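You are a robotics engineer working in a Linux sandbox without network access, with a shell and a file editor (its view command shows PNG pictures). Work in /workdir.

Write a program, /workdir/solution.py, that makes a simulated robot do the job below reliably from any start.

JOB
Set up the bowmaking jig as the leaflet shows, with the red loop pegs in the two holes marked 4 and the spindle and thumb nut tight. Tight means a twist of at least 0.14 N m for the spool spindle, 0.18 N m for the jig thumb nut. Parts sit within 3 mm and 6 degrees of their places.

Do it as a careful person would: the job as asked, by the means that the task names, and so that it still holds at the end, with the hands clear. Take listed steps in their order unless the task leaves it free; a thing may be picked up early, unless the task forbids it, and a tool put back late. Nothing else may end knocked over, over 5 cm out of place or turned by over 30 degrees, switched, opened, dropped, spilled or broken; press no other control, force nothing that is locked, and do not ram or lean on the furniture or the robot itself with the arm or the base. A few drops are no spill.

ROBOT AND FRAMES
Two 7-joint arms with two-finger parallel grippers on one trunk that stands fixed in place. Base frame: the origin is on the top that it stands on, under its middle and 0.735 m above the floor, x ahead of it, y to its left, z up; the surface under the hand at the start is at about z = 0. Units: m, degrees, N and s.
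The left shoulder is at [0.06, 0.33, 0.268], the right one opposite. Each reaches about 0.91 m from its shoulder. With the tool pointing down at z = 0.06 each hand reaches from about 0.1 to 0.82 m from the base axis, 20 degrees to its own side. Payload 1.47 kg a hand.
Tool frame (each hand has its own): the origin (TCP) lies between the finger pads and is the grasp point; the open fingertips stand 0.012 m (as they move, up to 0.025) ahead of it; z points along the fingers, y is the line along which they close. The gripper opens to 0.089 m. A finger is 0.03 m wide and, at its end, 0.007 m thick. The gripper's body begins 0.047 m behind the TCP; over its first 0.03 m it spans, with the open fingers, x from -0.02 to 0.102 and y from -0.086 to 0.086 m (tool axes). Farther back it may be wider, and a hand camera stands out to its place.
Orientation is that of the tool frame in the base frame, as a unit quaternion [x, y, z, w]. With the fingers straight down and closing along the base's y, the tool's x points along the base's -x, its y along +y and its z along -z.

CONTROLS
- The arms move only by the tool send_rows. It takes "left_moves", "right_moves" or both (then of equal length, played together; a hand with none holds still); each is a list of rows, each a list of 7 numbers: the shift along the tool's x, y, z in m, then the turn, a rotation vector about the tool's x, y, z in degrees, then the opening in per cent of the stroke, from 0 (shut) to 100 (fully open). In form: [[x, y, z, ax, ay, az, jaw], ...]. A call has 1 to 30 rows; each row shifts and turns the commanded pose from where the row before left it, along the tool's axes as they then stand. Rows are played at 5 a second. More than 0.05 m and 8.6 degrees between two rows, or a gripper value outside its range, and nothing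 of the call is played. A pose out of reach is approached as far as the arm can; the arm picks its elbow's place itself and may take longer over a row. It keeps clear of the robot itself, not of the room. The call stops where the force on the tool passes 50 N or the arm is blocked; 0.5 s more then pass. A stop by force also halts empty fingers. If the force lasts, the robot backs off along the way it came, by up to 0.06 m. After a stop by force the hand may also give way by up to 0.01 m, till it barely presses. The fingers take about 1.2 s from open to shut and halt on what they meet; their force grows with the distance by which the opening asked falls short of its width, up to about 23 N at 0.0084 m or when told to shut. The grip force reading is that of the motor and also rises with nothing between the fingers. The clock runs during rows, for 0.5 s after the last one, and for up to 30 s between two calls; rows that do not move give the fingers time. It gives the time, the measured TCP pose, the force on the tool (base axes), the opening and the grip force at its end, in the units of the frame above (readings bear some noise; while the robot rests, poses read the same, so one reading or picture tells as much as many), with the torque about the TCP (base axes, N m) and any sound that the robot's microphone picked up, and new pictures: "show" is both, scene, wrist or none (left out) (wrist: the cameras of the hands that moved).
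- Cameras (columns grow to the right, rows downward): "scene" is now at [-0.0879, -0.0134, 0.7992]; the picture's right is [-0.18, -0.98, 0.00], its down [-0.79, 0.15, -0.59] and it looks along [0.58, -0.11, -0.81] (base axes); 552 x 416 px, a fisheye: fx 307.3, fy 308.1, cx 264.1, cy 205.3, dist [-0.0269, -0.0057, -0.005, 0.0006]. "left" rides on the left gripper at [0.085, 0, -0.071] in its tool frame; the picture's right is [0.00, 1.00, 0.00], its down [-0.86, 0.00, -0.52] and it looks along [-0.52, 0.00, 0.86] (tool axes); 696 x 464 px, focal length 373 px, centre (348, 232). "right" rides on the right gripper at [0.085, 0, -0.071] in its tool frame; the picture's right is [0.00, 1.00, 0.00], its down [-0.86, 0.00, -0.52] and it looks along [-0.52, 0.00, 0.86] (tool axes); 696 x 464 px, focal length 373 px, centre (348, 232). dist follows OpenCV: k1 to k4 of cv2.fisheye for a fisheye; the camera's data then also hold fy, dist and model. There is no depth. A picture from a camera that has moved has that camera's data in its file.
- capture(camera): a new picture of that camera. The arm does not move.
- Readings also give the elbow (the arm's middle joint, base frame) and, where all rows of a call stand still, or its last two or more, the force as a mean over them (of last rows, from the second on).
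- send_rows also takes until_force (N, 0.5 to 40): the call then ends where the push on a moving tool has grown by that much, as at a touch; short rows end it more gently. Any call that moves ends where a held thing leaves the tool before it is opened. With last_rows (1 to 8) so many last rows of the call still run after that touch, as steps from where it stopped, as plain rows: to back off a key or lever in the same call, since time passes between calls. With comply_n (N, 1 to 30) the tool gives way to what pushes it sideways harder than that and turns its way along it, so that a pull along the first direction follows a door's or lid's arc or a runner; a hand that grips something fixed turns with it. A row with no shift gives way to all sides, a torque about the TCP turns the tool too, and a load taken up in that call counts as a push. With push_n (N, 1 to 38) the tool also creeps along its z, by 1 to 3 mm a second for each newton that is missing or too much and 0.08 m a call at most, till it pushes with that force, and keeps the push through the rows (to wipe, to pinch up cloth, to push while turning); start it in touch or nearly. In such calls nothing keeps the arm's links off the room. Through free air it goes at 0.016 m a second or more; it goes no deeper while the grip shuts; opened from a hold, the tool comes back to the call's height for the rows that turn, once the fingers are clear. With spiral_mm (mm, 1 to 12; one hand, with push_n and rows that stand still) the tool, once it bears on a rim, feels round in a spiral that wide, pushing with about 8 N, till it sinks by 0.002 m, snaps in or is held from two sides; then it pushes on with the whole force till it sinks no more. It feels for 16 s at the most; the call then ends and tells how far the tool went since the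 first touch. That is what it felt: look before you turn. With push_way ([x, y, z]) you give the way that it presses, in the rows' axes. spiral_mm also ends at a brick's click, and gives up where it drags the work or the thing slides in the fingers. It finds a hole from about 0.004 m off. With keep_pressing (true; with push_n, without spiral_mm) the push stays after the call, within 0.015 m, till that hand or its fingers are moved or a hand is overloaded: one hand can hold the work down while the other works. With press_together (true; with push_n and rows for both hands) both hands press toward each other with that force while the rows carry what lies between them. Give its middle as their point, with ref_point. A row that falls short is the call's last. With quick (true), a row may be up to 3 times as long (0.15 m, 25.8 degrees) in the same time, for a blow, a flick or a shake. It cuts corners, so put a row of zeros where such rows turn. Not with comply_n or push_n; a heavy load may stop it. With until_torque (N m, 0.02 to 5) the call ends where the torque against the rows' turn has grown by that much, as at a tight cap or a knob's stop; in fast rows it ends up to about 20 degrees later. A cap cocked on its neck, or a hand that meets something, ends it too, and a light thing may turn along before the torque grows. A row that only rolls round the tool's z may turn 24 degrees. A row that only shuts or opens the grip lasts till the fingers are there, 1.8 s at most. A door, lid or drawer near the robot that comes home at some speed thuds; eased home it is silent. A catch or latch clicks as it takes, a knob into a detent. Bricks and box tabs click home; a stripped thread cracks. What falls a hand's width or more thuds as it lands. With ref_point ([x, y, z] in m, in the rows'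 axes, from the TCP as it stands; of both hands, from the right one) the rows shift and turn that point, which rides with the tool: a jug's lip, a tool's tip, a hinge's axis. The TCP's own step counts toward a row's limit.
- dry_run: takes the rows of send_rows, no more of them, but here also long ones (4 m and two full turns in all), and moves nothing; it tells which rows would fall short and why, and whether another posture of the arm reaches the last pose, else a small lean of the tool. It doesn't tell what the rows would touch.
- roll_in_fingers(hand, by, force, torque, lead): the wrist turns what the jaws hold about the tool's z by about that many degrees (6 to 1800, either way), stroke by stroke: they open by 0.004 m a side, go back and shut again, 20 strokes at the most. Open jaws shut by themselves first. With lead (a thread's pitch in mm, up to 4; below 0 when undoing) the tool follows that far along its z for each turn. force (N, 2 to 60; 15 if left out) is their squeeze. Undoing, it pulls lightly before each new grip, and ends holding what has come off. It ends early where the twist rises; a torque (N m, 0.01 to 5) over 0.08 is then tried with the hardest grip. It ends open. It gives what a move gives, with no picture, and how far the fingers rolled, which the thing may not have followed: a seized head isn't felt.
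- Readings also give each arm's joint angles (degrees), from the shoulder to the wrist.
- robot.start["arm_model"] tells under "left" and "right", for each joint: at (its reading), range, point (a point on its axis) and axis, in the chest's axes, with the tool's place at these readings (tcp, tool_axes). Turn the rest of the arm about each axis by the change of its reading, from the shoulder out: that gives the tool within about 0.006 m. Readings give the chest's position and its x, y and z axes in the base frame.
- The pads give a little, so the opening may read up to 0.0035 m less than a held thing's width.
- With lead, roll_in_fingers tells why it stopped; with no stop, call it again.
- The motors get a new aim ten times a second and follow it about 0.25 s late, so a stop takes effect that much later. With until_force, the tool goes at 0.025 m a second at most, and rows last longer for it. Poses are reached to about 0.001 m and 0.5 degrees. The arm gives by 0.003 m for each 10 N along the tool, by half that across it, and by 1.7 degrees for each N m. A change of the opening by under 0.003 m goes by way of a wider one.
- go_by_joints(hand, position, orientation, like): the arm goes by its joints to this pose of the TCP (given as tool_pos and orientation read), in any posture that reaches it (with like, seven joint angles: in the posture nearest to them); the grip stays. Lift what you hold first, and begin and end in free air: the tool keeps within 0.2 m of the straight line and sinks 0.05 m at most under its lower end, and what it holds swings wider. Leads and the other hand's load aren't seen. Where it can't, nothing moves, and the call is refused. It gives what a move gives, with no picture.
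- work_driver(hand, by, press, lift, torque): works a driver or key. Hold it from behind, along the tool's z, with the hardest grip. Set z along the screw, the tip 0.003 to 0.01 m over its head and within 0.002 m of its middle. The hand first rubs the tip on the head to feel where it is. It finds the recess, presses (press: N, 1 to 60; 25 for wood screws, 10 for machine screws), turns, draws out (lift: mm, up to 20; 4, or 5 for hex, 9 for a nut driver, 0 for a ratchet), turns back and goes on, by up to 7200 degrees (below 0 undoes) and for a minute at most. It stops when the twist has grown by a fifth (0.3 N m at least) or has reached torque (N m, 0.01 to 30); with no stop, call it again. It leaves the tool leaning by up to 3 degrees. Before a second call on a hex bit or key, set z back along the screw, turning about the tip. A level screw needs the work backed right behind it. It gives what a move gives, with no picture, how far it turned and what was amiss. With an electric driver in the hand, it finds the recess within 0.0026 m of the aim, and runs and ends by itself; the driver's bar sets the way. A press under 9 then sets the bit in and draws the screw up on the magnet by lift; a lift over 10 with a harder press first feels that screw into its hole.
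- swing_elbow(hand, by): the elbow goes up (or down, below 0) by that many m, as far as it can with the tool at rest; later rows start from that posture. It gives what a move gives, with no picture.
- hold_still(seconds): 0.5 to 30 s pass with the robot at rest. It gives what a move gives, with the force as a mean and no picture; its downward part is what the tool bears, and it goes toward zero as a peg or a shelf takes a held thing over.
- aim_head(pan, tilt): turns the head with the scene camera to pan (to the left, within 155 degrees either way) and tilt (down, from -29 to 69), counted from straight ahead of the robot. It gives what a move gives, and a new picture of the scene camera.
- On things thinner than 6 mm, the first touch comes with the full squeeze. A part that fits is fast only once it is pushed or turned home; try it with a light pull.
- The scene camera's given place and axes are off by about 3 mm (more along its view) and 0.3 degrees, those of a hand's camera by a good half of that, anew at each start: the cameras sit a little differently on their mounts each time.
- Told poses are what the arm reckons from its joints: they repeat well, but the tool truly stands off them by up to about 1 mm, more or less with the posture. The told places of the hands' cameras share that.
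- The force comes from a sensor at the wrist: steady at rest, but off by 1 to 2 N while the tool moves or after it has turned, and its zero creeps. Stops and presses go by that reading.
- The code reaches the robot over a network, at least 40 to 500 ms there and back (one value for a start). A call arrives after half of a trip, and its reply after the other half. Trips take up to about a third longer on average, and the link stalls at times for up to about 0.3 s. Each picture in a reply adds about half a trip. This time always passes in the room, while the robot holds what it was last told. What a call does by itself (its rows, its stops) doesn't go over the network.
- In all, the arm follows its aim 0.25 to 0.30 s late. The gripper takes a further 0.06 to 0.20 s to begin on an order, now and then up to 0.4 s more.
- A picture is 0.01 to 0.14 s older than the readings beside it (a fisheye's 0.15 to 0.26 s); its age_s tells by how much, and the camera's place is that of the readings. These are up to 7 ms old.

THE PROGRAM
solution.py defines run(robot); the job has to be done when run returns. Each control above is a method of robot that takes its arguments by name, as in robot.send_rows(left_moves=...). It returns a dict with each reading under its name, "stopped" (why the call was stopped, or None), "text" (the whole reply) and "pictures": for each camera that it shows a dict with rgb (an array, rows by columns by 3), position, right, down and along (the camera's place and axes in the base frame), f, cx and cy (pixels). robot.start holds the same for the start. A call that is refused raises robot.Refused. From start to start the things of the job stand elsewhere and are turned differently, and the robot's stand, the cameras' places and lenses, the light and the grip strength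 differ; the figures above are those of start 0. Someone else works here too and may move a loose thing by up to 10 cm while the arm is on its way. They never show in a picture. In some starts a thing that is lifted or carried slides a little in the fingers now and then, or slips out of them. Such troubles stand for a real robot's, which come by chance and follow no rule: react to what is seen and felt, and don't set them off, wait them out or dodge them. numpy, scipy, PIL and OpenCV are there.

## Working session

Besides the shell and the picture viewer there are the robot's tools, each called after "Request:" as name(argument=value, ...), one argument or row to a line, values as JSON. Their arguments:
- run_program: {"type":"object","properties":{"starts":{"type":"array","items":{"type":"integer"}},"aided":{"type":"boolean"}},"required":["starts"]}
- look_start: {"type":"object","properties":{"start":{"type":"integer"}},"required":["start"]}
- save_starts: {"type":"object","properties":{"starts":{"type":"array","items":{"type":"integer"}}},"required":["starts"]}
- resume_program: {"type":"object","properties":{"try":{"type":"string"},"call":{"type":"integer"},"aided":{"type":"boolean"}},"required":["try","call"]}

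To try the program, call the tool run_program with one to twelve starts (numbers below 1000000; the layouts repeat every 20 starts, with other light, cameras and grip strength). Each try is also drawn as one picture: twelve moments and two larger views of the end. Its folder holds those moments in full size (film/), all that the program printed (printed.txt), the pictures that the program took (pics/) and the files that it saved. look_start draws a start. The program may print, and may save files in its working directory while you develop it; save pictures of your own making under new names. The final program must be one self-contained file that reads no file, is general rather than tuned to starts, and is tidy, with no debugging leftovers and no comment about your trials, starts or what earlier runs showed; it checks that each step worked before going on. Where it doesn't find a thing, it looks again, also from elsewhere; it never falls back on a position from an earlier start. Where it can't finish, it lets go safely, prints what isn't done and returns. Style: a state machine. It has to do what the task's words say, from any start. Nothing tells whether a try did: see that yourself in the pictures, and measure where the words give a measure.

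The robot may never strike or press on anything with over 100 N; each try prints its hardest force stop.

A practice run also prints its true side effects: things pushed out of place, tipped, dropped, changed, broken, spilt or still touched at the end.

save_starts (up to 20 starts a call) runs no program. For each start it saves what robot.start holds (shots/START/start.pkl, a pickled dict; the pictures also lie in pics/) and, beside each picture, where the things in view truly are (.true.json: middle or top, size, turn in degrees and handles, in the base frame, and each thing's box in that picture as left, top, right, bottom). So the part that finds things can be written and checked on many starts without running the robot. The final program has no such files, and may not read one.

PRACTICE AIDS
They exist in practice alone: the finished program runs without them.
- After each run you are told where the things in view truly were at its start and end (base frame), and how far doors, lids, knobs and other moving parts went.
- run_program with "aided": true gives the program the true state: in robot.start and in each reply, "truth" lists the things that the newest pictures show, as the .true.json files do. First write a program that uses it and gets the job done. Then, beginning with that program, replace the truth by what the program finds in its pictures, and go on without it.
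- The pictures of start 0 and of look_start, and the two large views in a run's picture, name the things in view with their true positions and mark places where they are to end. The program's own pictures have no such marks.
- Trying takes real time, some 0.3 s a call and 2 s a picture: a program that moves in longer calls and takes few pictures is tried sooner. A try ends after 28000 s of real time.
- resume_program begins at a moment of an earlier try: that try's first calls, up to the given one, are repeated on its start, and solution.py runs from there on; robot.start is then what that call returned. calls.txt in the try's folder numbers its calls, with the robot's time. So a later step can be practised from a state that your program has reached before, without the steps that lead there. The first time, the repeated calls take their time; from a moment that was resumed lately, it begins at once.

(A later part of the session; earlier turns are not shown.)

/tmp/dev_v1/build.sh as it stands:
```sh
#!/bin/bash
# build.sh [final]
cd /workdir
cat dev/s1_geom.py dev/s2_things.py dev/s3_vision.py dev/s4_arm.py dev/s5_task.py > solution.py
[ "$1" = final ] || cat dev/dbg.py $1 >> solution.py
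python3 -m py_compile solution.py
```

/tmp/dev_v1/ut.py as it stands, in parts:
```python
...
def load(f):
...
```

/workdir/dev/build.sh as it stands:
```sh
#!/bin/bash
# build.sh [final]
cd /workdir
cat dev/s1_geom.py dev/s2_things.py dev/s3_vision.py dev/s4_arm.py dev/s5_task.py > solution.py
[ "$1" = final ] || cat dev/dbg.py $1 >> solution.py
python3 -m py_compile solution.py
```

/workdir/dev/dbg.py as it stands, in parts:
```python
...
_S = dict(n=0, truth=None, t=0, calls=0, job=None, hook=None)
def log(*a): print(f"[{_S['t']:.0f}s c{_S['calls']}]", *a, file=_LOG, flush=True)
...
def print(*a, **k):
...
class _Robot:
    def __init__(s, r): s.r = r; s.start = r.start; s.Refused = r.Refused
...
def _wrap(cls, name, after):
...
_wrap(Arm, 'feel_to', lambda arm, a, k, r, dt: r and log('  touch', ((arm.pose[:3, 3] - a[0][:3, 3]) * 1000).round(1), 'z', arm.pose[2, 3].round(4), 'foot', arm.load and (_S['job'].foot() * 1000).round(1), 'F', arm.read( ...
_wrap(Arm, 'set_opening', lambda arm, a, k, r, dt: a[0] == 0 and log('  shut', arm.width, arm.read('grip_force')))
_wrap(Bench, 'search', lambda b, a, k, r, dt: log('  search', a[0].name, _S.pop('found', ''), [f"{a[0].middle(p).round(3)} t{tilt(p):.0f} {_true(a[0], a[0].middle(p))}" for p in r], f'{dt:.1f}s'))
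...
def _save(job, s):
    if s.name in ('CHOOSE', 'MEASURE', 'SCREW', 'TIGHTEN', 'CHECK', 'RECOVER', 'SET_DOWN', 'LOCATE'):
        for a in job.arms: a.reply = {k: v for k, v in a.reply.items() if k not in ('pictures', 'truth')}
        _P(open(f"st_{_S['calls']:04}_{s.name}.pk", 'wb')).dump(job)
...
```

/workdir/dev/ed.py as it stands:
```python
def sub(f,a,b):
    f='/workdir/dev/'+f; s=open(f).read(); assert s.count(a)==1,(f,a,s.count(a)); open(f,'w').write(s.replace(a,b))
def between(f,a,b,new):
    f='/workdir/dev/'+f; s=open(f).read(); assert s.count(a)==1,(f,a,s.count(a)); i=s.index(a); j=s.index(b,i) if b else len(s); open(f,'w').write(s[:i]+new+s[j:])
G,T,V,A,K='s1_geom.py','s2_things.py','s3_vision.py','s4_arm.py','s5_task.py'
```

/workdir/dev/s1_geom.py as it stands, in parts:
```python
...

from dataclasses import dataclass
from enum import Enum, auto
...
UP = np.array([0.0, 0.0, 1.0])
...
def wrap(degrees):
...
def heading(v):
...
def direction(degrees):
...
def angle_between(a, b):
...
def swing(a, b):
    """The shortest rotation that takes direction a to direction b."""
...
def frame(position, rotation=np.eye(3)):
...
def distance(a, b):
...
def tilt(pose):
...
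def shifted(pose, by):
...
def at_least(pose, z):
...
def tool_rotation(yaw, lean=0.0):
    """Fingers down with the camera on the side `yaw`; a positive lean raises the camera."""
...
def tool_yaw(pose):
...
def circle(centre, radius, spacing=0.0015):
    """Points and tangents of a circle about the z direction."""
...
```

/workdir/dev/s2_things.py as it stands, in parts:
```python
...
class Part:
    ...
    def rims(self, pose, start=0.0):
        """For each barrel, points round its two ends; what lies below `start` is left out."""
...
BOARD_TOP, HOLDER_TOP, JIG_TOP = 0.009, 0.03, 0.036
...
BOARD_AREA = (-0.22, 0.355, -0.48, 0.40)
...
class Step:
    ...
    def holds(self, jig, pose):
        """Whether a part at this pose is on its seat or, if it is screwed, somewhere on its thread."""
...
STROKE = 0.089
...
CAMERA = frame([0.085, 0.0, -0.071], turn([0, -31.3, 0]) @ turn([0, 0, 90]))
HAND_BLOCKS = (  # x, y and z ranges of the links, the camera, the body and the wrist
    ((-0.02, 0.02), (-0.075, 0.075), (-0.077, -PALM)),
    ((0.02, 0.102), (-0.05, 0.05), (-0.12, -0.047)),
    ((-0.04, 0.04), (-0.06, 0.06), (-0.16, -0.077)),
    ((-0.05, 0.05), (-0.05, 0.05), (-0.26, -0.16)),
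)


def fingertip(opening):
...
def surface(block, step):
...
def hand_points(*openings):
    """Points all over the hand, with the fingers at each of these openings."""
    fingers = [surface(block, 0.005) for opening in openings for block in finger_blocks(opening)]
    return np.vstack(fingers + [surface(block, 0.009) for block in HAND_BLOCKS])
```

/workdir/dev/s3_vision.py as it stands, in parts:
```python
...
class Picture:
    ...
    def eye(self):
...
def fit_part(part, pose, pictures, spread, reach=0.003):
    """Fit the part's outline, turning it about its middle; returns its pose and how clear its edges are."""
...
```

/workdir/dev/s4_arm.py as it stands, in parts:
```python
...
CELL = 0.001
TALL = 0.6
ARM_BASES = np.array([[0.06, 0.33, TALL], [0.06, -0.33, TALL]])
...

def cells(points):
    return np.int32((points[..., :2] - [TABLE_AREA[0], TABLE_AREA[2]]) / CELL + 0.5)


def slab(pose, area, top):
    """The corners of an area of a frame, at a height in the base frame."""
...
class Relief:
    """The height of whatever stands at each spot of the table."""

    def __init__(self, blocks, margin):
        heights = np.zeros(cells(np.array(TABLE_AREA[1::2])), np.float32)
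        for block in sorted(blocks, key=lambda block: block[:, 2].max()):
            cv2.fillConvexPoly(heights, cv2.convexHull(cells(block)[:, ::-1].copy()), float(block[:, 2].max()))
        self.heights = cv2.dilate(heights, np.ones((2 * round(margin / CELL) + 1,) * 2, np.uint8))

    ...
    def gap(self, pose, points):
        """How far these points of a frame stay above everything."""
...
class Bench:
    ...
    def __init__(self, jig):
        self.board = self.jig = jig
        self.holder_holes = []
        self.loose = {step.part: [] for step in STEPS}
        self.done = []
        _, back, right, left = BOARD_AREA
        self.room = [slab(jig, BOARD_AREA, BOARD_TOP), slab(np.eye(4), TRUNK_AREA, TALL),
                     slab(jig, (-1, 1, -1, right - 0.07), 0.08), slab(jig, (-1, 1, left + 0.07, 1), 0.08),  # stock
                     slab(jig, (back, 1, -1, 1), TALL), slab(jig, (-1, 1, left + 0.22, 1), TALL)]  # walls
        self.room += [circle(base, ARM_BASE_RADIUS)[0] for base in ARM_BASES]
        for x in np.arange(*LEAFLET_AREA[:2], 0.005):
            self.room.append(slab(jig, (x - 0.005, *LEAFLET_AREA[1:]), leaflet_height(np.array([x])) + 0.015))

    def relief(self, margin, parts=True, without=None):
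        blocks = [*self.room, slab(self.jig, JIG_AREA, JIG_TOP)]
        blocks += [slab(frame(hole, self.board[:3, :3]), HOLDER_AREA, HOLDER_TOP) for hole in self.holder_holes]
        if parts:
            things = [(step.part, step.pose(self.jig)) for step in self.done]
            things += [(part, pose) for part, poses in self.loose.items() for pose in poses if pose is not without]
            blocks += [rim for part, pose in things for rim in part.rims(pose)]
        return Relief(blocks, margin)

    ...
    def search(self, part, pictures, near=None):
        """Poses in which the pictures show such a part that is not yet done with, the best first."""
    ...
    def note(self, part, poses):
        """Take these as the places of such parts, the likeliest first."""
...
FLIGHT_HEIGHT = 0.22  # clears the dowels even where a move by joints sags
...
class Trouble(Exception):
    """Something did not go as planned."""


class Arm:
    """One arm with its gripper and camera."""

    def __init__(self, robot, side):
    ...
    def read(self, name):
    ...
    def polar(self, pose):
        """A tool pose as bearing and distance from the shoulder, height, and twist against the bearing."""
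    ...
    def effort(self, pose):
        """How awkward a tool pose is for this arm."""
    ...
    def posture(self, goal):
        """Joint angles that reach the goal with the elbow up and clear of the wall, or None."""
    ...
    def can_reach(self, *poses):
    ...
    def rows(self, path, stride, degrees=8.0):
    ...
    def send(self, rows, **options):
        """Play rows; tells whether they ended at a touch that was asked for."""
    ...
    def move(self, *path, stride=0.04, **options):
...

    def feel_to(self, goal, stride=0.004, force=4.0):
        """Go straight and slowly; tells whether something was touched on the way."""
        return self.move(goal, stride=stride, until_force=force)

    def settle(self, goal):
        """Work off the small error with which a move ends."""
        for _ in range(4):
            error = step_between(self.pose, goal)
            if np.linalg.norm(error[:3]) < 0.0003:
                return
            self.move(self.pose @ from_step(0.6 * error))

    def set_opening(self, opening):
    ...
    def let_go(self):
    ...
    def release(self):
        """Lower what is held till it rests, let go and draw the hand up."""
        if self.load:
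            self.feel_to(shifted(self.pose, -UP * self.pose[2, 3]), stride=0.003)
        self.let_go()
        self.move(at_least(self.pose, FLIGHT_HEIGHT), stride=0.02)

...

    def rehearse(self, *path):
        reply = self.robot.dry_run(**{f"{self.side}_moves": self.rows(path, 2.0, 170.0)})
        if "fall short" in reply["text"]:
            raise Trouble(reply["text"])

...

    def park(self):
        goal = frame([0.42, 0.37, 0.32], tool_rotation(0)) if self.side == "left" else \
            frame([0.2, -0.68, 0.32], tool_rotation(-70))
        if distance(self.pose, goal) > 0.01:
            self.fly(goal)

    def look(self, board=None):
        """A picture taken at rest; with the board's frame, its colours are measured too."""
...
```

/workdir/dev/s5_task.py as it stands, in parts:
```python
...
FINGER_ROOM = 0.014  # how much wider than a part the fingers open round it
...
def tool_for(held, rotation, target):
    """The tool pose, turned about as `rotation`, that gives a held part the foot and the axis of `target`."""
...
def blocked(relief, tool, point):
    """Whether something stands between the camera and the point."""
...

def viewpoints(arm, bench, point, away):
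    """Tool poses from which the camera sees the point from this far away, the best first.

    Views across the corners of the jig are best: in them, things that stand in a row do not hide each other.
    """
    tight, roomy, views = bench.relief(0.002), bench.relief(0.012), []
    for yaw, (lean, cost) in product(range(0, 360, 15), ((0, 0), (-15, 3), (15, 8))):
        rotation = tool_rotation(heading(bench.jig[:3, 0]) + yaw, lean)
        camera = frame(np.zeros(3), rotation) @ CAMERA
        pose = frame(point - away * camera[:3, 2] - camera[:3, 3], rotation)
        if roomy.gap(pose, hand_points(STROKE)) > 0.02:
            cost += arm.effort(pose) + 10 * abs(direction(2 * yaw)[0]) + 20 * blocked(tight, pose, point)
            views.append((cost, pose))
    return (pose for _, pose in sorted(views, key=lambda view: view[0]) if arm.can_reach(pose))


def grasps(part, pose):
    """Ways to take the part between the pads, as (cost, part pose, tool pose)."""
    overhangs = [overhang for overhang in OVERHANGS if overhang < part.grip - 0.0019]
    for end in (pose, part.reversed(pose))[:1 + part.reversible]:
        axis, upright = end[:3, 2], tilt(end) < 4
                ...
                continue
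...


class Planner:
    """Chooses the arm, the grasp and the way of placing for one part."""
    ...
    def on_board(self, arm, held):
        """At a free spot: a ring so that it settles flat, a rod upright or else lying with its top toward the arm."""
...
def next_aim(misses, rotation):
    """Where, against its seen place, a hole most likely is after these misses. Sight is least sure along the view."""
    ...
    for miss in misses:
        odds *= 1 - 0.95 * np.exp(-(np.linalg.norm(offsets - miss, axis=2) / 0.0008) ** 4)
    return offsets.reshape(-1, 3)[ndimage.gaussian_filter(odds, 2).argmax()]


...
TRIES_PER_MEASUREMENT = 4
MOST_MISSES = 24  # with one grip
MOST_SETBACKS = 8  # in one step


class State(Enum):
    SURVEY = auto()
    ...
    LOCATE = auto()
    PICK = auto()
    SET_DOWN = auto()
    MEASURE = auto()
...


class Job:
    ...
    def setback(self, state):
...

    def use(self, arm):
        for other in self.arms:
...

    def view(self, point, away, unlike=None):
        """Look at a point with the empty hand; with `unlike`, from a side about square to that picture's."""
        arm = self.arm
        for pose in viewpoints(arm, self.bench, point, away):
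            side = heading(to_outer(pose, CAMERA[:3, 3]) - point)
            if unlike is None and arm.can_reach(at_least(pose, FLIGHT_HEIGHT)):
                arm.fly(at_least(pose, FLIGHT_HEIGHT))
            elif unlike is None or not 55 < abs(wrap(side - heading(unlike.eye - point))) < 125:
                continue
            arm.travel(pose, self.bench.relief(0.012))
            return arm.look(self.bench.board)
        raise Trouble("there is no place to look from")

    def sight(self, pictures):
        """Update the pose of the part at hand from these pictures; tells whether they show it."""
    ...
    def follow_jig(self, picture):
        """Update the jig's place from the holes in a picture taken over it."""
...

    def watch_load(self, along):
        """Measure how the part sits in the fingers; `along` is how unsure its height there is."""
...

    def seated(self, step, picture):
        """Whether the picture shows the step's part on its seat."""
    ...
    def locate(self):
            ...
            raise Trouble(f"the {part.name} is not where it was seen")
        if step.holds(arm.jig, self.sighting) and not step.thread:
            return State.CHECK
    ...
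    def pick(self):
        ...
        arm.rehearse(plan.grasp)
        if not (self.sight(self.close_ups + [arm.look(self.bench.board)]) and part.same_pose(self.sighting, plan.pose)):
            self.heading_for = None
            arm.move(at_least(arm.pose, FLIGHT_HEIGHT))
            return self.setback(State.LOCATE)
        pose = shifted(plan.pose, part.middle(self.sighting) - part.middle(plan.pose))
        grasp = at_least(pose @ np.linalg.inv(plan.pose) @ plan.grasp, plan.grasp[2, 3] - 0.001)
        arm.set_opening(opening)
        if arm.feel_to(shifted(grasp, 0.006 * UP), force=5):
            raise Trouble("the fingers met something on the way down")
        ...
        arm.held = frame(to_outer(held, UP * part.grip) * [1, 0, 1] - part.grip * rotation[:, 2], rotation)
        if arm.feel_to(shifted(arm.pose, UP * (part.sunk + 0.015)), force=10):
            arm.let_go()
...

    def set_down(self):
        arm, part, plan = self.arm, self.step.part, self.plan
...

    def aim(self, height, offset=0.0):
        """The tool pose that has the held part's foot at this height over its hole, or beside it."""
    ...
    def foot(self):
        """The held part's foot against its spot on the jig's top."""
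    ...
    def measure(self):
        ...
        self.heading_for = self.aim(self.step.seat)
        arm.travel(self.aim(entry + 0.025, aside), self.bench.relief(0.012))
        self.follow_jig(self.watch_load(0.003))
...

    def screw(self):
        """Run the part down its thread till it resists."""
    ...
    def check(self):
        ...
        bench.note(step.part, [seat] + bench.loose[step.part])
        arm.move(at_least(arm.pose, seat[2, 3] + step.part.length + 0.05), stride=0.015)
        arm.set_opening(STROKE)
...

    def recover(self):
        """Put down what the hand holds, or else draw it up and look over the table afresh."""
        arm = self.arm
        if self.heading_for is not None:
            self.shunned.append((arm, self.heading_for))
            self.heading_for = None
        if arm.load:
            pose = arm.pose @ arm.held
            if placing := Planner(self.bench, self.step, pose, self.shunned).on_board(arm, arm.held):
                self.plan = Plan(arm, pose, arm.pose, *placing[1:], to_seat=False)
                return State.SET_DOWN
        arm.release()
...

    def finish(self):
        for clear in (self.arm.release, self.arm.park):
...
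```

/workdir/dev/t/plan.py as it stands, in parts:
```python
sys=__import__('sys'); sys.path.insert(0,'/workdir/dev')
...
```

View /tmp/m.png

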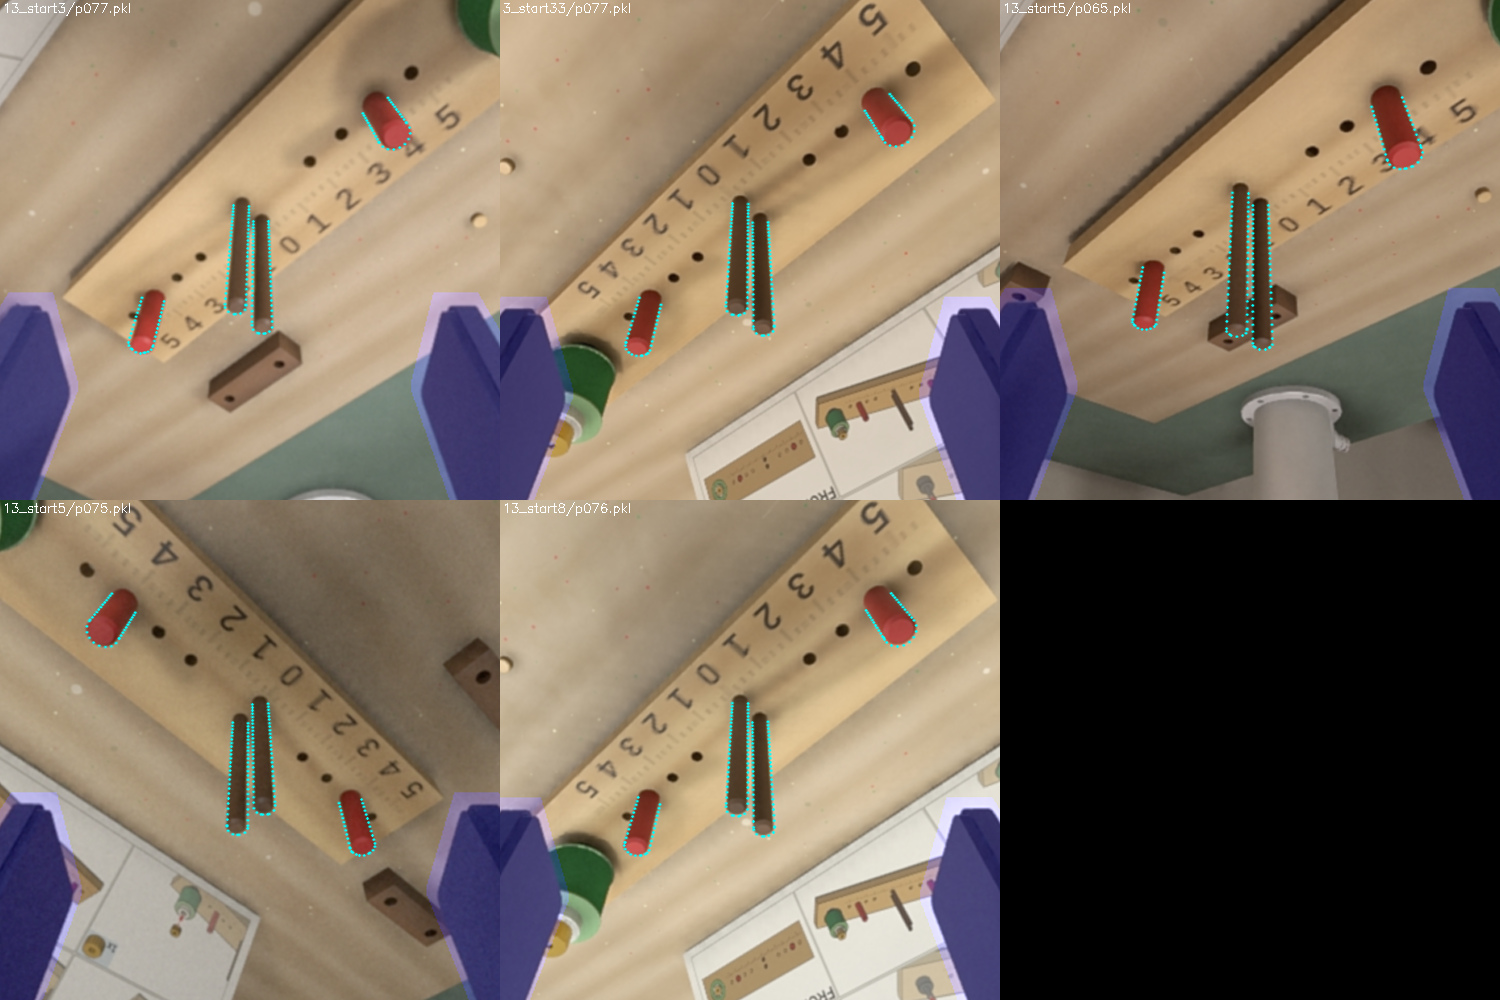

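```bash
cd /workdir/dev; cat > /tmp/e.py <<'E'
import sys; sys.path.insert(0,'/workdir/dev')
from ed import *
sub(T,'''    ((-0.05, 0.05), (-0.05, 0.05), (-0.26, -0.16)),
)
''','''    ((-0.05, 0.05), (-0.05, 0.05), (-0.26, -0.16)),
)
WRIST_RINGS = ((-0.225, 0.08), (-0.235, 0.105), (-0.25, 0.117), (-0.27, 0.121), (-0.29, 0.117))  # z and radius
''')
sub(T,'''    return np.vstack(fingers + [surface(block, 0.009) for block in HAND_BLOCKS])''',
'''    wrist = [circle(UP * z, radius, 0.012)[0] for z, radius in WRIST_RINGS]
    return np.vstack(fingers + [surface(block, 0.009) for block in HAND_BLOCKS] + wrist)''')
between(A,'TALL = 0.6','\n\ndef cells','''WALL_HEIGHT = 0.6
BODY_HEIGHT = 0.2  # above this, the robot is left to keep clear of itself
ARM_BASES = np.array([[0.06, 0.33, BODY_HEIGHT], [0.06, -0.33, BODY_HEIGHT]])
ARM_BASE_RADIUS = 0.066
TRUNK_AREA = (-0.3, 0.06, -0.04, 0.04)
CLAMP_AREA = (0.0, 0.1, -0.03, 0.03)  # at the trunk's foot
''')
sub(A,'''    def __init__(self, blocks, margin):''','''    def __init__(self, blocks, margin, floor=0.0):''')
sub(A,'''        self.heights = cv2.dilate(heights, np.ones((2 * round(margin / CELL) + 1,) * 2, np.uint8))''',
'''        self.heights = np.maximum(floor, cv2.dilate(heights, np.ones((2 * round(margin / CELL) + 1,) * 2, np.uint8)))''')
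between(A,'''        self.room = [slab(jig, BOARD_AREA''','''        for x in np.arange(*LEAF''','''        self.body = [slab(np.eye(4), TRUNK_AREA, BODY_HEIGHT), *(circle(at, ARM_BASE_RADIUS)[0] for at in ARM_BASES)]
        self.room = [slab(jig, BOARD_AREA, BOARD_TOP), slab(np.eye(4), CLAMP_AREA, 0.03),
                     slab(jig, (-1, 1, -1, right - 0.07), 0.08), slab(jig, (-1, 1, left + 0.07, 1), 0.08),  # stock
                     slab(jig, (back, 1, -1, 1), WALL_HEIGHT), slab(jig, (-1, 1, left + 0.22, 1), WALL_HEIGHT)]
''')
sub(A,"return Relief(blocks, margin)","return Relief(blocks, margin, Relief(self.body, 0.0).heights)")
sub(A,'''    """Something did not go as planned."""
''','''    """Something did not go as planned."""


class NoWay(Trouble):
    """The arm cannot get to where it should go."""
''')
sub(A,'''    def settle(self, goal):''','''    def ease_down(self, depth, stride):
        """Go down by this much, or till something bears the load, and give way to what guides it sideways."""
        self.send(self.rows([shifted(self.pose, -UP * depth)], stride), until_force=5, comply_n=1)

    def settle(self, goal):''')
between(A,'    def rehearse(self, *path):','    def park(self):','''    def objection(self, *path):
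        """Why the robot would not get along this path, or None."""
        text = self.robot.dry_run(**{f"{self.side}_moves": self.rows(path, 2.0, 170.0)})["text"]
        return text if "fall short" in text else None

    def route(self, goal, height, turning=(0.0, 1.0)):
        """Poses from above here to above the goal, curving round the shoulder without winding up the wrist.

        The tool turns between the two shares of the way that `turning` gives.
        """
        start, goal = at_least(self.pose, height), at_least(goal, height)
        a, b = self.polar(start), self.polar(goal)
        wrist = self.sign * self.read("joint angles")[6]
        a[3] = wrist + wrap(a[3] - wrist)
        degrees = max(abs(b[3] - a[3] + b[0] - a[0]), angle_between(start[:3, 2], goal[:3, 2]))
        path = []
        for share in np.linspace(0, 1, int(max(distance(start, goal) / 0.022, degrees / 7 / np.ptp(turning))) + 2):
            turned = np.interp(share, turning, (0, 1))
            bearing, reach, z, twist = a + (b - a) * [share, share, share, turned]
            fingers = start[:3, 2] + turned * (goal[:3, 2] - start[:3, 2])
            position = self.pivots[0] * [1, 1, 0] + reach * direction(bearing) + z * UP
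            path.append(frame(position, swing(-UP, fingers) @ tool_rotation(bearing + twist)))
        return path

    def way(self, goal, relief, onward):
        """A route to the goal, as low as clears everything, that the arm can follow there and on to `onward`."""
        points, reason = hand_points(round(self.width, 3)), "no way across is clear"
        if self.load:
            points = np.vstack([points, *self.load.rims(self.held)])
        for turning in ((0.0, 1.0), (0.5, 1.0), (0.0, 0.5)):
            paths = (self.route(goal, height, turning) for height in np.arange(0.05, 0.35, 0.01))
            if path := next((p for p in paths if all(relief.gap(pose, points) > 0.012 for pose in p)), None):
                if not (reason := self.objection(*path[:-1:len(path) // 12 + 1], path[-1], goal, *onward)):
                    return path
        raise NoWay(reason)

    def travel(self, goal, relief, *onward):
        """Go up, across and down to the goal."""
        path = self.way(goal, relief, onward)
        if distance(self.pose, path[0]) > 0.001:
            self.move(path[0])
        self.move(*path[1:])
        if distance(path[-1], goal) > 0.001 and self.feel_to(goal, stride=0.01):
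            raise Trouble("something is in the way")

    def fly(self, goal):
        """Take the empty hand to a high goal by the joints, which also brings the elbow back up."""
        if self.pose[2, 3] < FLIGHT_HEIGHT - 0.01:
            self.send(self.rows([at_least(self.pose, FLIGHT_HEIGHT)], 0.04))
        path = self.route(goal, FLIGHT_HEIGHT)
        halfway = path[len(path) // 2]
        far = abs(self.polar(goal)[0] - self.polar(self.pose)[0]) > 70 and self.can_reach(halfway)
        for pose in (halfway, goal) if far else (goal,):
            angles = self.posture(pose)
            if angles is None:
                raise NoWay(f"the {self.side} arm has no posture for this pose")
            try:
                self.reply = self.robot.go_by_joints(hand=self.side, position=pose[:3, 3].tolist(),
                                                     orientation=Rotation.from_matrix(pose[:3, :3]).as_quat().tolist(),
                                                     like=angles.tolist())
            except self.robot.Refused as refusal:
                raise NoWay(refusal) from None
            if self.reply["stopped"]:
                raise Trouble(self.reply["stopped"])

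''')

between(K,'def viewpoints(','\n\ndef grasps','''def viewpoints(arm, bench, point, away, unlike=None):
    """Tool poses from which the camera sees the point from this far away, the best first.

    Views across the corners of the jig are best: in them, things that stand in a row do not hide each other.
    With `unlike`, the view should be about square to that picture's.
    """
    tight, roomy, views = bench.relief(0.002), bench.relief(0.012), []
    for yaw, (lean, cost) in product(range(0, 360, 15), ((0, 0), (-15, 3), (15, 8))):
        rotation = tool_rotation(heading(bench.jig[:3, 0]) + yaw, lean)
        camera = frame(np.zeros(3), rotation) @ CAMERA
        pose = frame(point - away * camera[:3, 2] - camera[:3, 3], rotation)
        if roomy.gap(pose, hand_points(STROKE)) > 0.02:
            cost += arm.effort(pose) + 10 * abs(direction(2 * yaw)[0]) + 20 * blocked(tight, pose, point)
            if unlike is not None:
                cost += 40 * direction(tool_yaw(pose) - heading(unlike.eye - point))[0] ** 2
            views.append((cost, pose))
    return (pose for _, pose in sorted(views, key=lambda view: view[0])
            if arm.can_reach(pose, at_least(pose, FLIGHT_HEIGHT)))
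''')
sub(K,'axis=2) / 0.0008) ** 4)','axis=2) / 0.0009) ** 4)')
sub(K,'''MOST_SETBACKS = 8  # in one step
''','''MOST_GRASPS = 12  # that are tried for a way there, with one arm
MOST_SETBACKS = 8  # in one step
''')
sub(K,'''    PICK = auto()
''','''    APPROACH = auto()
    PICK = auto()
''')
between(K,'    def view(self','    def sight(','''    def view(self, point, away, unlike=None):
        """Look at a point with the empty hand; with `unlike`, go round it from where that picture was taken."""
        arm = self.arm
        for pose in viewpoints(arm, self.bench, point, away, unlike):
            with suppress(NoWay):
                if unlike is None:
                    arm.fly(at_least(pose, FLIGHT_HEIGHT))
                arm.travel(pose, self.bench.relief(0.012))
                return arm.look(self.bench.board)
        raise Trouble("there is no place to look from")

''')
sub(G,'from dataclasses import','from contextlib import suppress\nfrom dataclasses import')
between(K,'    def watch_load(','    def seated(','''    def watch_load(self, picture):
        """Measure how the part sits in the fingers; the height of its foot is known."""
        arm = self.arm
        seen, clarity = fit_part(arm.load, arm.pose @ arm.held, [picture], [0.0015, 0.0008, 0.0002, 0.3, 2, 0], 0.002)
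        if clarity > 0.2:
            arm.held = np.linalg.inv(arm.pose) @ seen

''')
between(K,'''        if step.holds(arm.jig, self.sighting) and not step.thread:''','''        if not (self.sight(self.close_ups''','''        return State.CHECK if step.holds(arm.jig, self.sighting) and not step.thread else State.APPROACH

    def approach(self):
        """Bring the open hand over the best grasp that it can get to."""
        arm, relief = self.arm, self.bench.relief(0.012)
        planner = Planner(self.bench, self.step, self.sighting, self.shunned)
        for _ in range(MOST_GRASPS):
            self.plan = planner.plan([arm])
            if self.plan is None:
                break
            grasp = self.heading_for = self.plan.grasp
            rise = max(0.02, 0.014 - relief.gap(grasp, np.vstack([planner.points, hand_points(STROKE)])))
            with suppress(NoWay):
                arm.travel(shifted(grasp, UP * rise), relief, grasp)
                return State.PICK
            self.shun()
        return self.setback(State.CHOOSE)

    def pick(self):
        """Look once more, close the fingers on the part and lift it."""
        arm, part, plan = self.arm, self.step.part, self.plan
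''')
sub(K,'''        arm.set_opening(opening)
''','''        arm.set_opening(part.width + FINGER_ROOM)
''')
sub(K,'''        if arm.feel_to(shifted(arm.pose, UP * (part.sunk + 0.015)), force=10):''','''        arm.move(shifted(arm.pose, 0.002 * UP))
        if arm.feel_to(shifted(arm.pose, UP * (part.sunk + 0.015)), force=10):''')
between(K,'    def set_down(self):','    def aim(','''    def put_down(self, target, rotation):
        arm, part = self.arm, self.step.part
        tool = self.heading_for = tool_for(arm.held, rotation, target)
        arm.travel(shifted(tool, 0.02 * UP), self.bench.relief(0.012), tool)
        if not (arm.feel_to(shifted(tool, 0.005 * UP), stride=0.002)
                or arm.feel_to(shifted(tool, -0.008 * UP), stride=0.001)):
            raise Trouble("the board was not felt")
        arm.let_go()
        arm.move(shifted(arm.pose, 0.06 * UP), stride=0.015)
        self.bench.note(part, [target] + self.bench.loose[part])
        self.heading_for = None

    def set_down(self):
        self.put_down(self.plan.target, self.plan.rotation)
        return self.setback(State.CHOOSE)

''')
between(K,'''        arm.travel(self.aim(entry + 0.025, aside)''','    def screw(','''        arm.travel(self.aim(entry + 0.025, aside), self.bench.relief(0.012), self.heading_for)
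        self.follow_jig(arm.look())
        if not (arm.feel_to(self.aim(entry + 0.007, aside), stride=0.0015, force=3)
                or arm.feel_to(self.aim(entry - 0.012, aside), stride=0.001, force=3)):
            raise Trouble("the part touched nothing beside its hole")
        arm.held = np.linalg.inv(arm.pose) @ shifted(arm.pose @ arm.held, UP * (entry - self.foot()[2]))
        arm.move(shifted(arm.pose, 0.003 * UP))
        picture = arm.look()
        self.watch_load(picture)
        self.follow_jig(picture)
        return State.INSERT

    def insert(self):
        """Lower the part lightly where its hole most likely is, till it sinks to its seat or onto its thread."""
        arm, step = self.arm, self.step
        rest, start = step.seat + step.thread, step.entry
        for _ in range(TRIES_PER_MEASUREMENT):
            offset = next_aim(self.misses, self.plan.rotation)
            arm.move(self.aim(start + 0.003, offset), stride=0.005)
            arm.settle(self.aim(start + 0.002, offset))
            tried, height = self.foot() * [1, 1, 0], start + 0.001
            arm.ease_down(0.007, stride=0.0005)
            while rest + 0.0015 < self.foot()[2] < height - 0.0013:
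                height = self.foot()[2]
                arm.ease_down(height - rest + 0.003, stride=0.0005 if height > start - 0.002 else 0.001)
            if self.foot()[2] <= rest + 0.0015:
                self.heading_for = None
                if step.thread:
                    return State.SCREW
                arm.let_go()
                return State.CHECK
            self.misses.append(tried)
            start = min(step.entry, self.foot()[2] + 0.001) if step.part.bore else step.entry
            arm.move(shifted(arm.pose, UP * (start + 0.003 - self.foot()[2])), stride=0.005)
        if len(self.misses) >= MOST_MISSES:
            raise Trouble("the part does not go in")
        return State.MEASURE

''')
between(K,'''    def recover(self):''','    def finish(','''    def recover(self):
        """Put down what the hand holds, draw it up and look over the table afresh."""
        arm = self.arm
        self.shun()
        if arm.load:
            if placing := Planner(self.bench, self.step, arm.pose @ arm.held, self.shunned).on_board(arm, arm.held):
                self.put_down(*placing[1:])
        arm.release()
        return State.SURVEY

''')
sub(K,'''    def use(self, arm):''','''    def shun(self):
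        if self.heading_for is not None:
            self.shunned.append((self.arm, self.heading_for))
        self.heading_for = None

    def use(self, arm):''')
sub('dbg.py',"_wrap(Arm, 'set_opening'","""_wrap(Arm, 'ease_down', lambda arm, a, k, r, dt: log('  ease', round(a[0] * 1000, 1), 'foot', (_S['job'].foot() * 1000).round(1), 'F', arm.read('wrist_force'), 'stop' if arm.reply['stopped'] else ''))
_wrap(Arm, 'objection', lambda arm, a, k, r, dt: r and log('  objection', a[-1][:3, 3].round(3), f'yaw {tool_yaw(a[-1]):.0f} tilt {180 - tilt(a[-1]):.0f}', len(a), r[r.find('('):][:70]))
NoWay.__init__ = lambda s, a: log('  noway', str(a)[:50])
_wrap(Arm, 'set_opening'""")
sub('dbg.py',"('CHOOSE', 'MEASURE',","('CHOOSE', 'APPROACH', 'INSERT', 'MEASURE',")
E
python3 /tmp/e.py && ./build.sh && cd .. && python3 dev/t/plan.py 1 4 5 6 8 11 13 16 | cut -c1-420
```

```text
1 dowe l -15/0 g0,12>0/0 | dowe l -15/0 g-6,12>0/0 | loop r 60/0 g0,12>0/0 | loop l -45/0 g0,12>0/0 | spin r 75/0 g0,12>0/0 | spoo r -30/0 g0,9>0/0 | wash l 15/0 g0,22>0/0 | thum l -75/0 g0,21>0/0
4 dowe l -15/0 g0,12>0/0 5s | dowe l -15/0 g-6,12>0/0 5s | loop r 60/0 g0,12>0/0 4s | loop l -45/0 g0,12>0/0 5s | spin l -75/0 g0,12>0/0 5s | spoo r -15/0 g0,9>0/0 | wash l 0/24 g0,22>TABLE[ 0.24 -0.06]t0 -60/0 | thum l -90/0 g0,21>0/0
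5 dowe l 0/0 g0,12>0/0 | dowe l 0/0 g-6,12>0/0 | loop r 75/0 g0,12>0/0 | loop l -30/0 g0,12>0/0 | spin r 0/0 g0,12>0/0 | spoo l 0/14 g0,9>TABLE[ 0.24 -0.06]t0 -60/0 | wash r 15/0 g0,22>0/0 | thum r 75/0 g0,21>0/0
6 dowe l -15/0 g0,12>0/0 | dowe l 0/0 g-6,12>0/0 | loop r 60/0 g0,12>0/0 | loop l -30/0 g0,12>0/0 | spin l 0/56 g-11,15>TABLE[ 0.24 -0.03]t0 -90/45 | spoo r 15/0 g0,9>0/0 | wash r 75/0 g0,22>0/0 | thum l -75/0 g0,21>0/0
8 dowe l 0/0 g0,12>0/0 | dowe l 0/0 g-6,12>0/0 6s | loop l -30/0 g0,12>0/0 | loop l -15/0 g0,12>0/0 | spin r 75/0 g0,12>0/0 | spoo r 0/0 g0,9>0/0 4s | wash r 0/10 g0,23>TABLE[0.29 0.  ]t15 60/0 | thum r 45/0 g0,21>0/0
11 dowe l 0/0 g0,12>0/0 5s | dowe l 0/0 g-6,12>0/0 5s | loop r 75/0 g0,12>0/0 5s | loop l -30/0 g0,12>0/0 5s | spin r 0/0 g0,12>0/0 4s | spoo r 15/0 g0,9>0/0 4s | wash r 0/0 g0,22>0/0 | thum l 0/12 g0,22>TABLE[ 0.26 -0.04]t30 -90/0
13 dowe l -15/0 g0,12>0/0 | dowe l 0/0 g-6,12>0/0 | loop r 60/0 g0,12>0/0 | loop l -30/0 g0,12>0/0 5s | spin r -15/0 g0,12>0/0 4s | spoo r 60/0 g0,9>0/0 4s | wash r 30/0 g0,22>0/0 | thum r 75/0 g0,21>0/0
16 dowe l 0/0 g0,12>0/0 | dowe l 15/0 g-6,12>0/0 | loop l -30/0 g0,12>0/0 | loop l -15/15 g0,12>0/15 5s | spin r 60/0 g0,12>0/0 | spoo l -75/0 g0,9>0/0 | wash r 75/0 g0,22>0/0 | thum r 75/0 g0,21>0/0
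```

```bash
cd /workdir/dev; cat > /tmp/e.py <<'E'
import sys; sys.path.insert(0,'/workdir/dev')
from ed import *
sub(A,'''    def feel_to(self''','''    def rise(self, z=FLIGHT_HEIGHT, stride=0.04):
        """Go straight up to this height, or as far as the arm can."""
        if self.pose[2, 3] < z - 0.005:
            self.send(self.rows([at_least(self.pose, z)], stride))

    def feel_to(self''')
sub(A,'''        self.move(at_least(self.pose, FLIGHT_HEIGHT), stride=0.02)''','''        self.rise(stride=0.02)''')
sub(A,'''        if self.pose[2, 3] < FLIGHT_HEIGHT - 0.01:
            self.send(self.rows([at_least(self.pose, FLIGHT_HEIGHT)], 0.04))
''','''        self.rise()
''')
sub(K,'''            arm.move(at_least(arm.pose, FLIGHT_HEIGHT))
''','''            arm.rise()
''')
sub(K,'''arm.move(at_least(arm.pose, seat[2, 3] + step.part.length + 0.05), stride=0.015)''','''arm.rise(seat[2, 3] + step.part.length + 0.05, stride=0.015)''')
E
python3 /tmp/e.py && ./build.sh; cat > t/stat.py <<'E'
import re,sys,glob,numpy as np
rows={}
for r in sorted(glob.glob(f'/workdir/runs/{sys.argv[1]}_start*'),key=lambda r:int(r.split('start')[1])):
    out=[]; state=part=None; n=0; last=None; side=''; nw=0
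    for l in open(r+'/log.txt'):
        t=l.split('] ',1)[1].rstrip() if '] ' in l else ''
        m=re.match(r'([A-Z_]{4,}) ?(.*)',t)
        if m and m[1]!='PRINT':
            if n and m[1] not in('MEASURE','INSERT'):
                out.append(f"{part[:3]}{side[0].upper()}{n}({last[0]:+.1f},{last[1]:+.1f})"); rows.setdefault(part,[]).append([n,*last[:2]]); n=0
            state,part=m[1],m[2]
            if state in('RECOVER','SET_DOWN'): out.append(state[:3])
        if 'look' in t and 'PRINT' not in t: side=t.split()[2]
        nw+='noway' in t
        m=re.search(r'ease (\S+) foot \[(.*?)\]',t)
        if m: n+=m[1]=='7.0'; last=list(map(float,m[2].split()))
    print(r.split('start')[1],' '.join(out),f'noway {nw}' if nw else '')
for k,v in rows.items(): v=np.array(v); print(k,len(v),'tries',v[:,0].mean().round(1),v[:,0].max(),'mean',v[:,1:].mean(0).round(2),'sd',v[:,1:].std(0).round(2))
E
```

```text
(no output)
```

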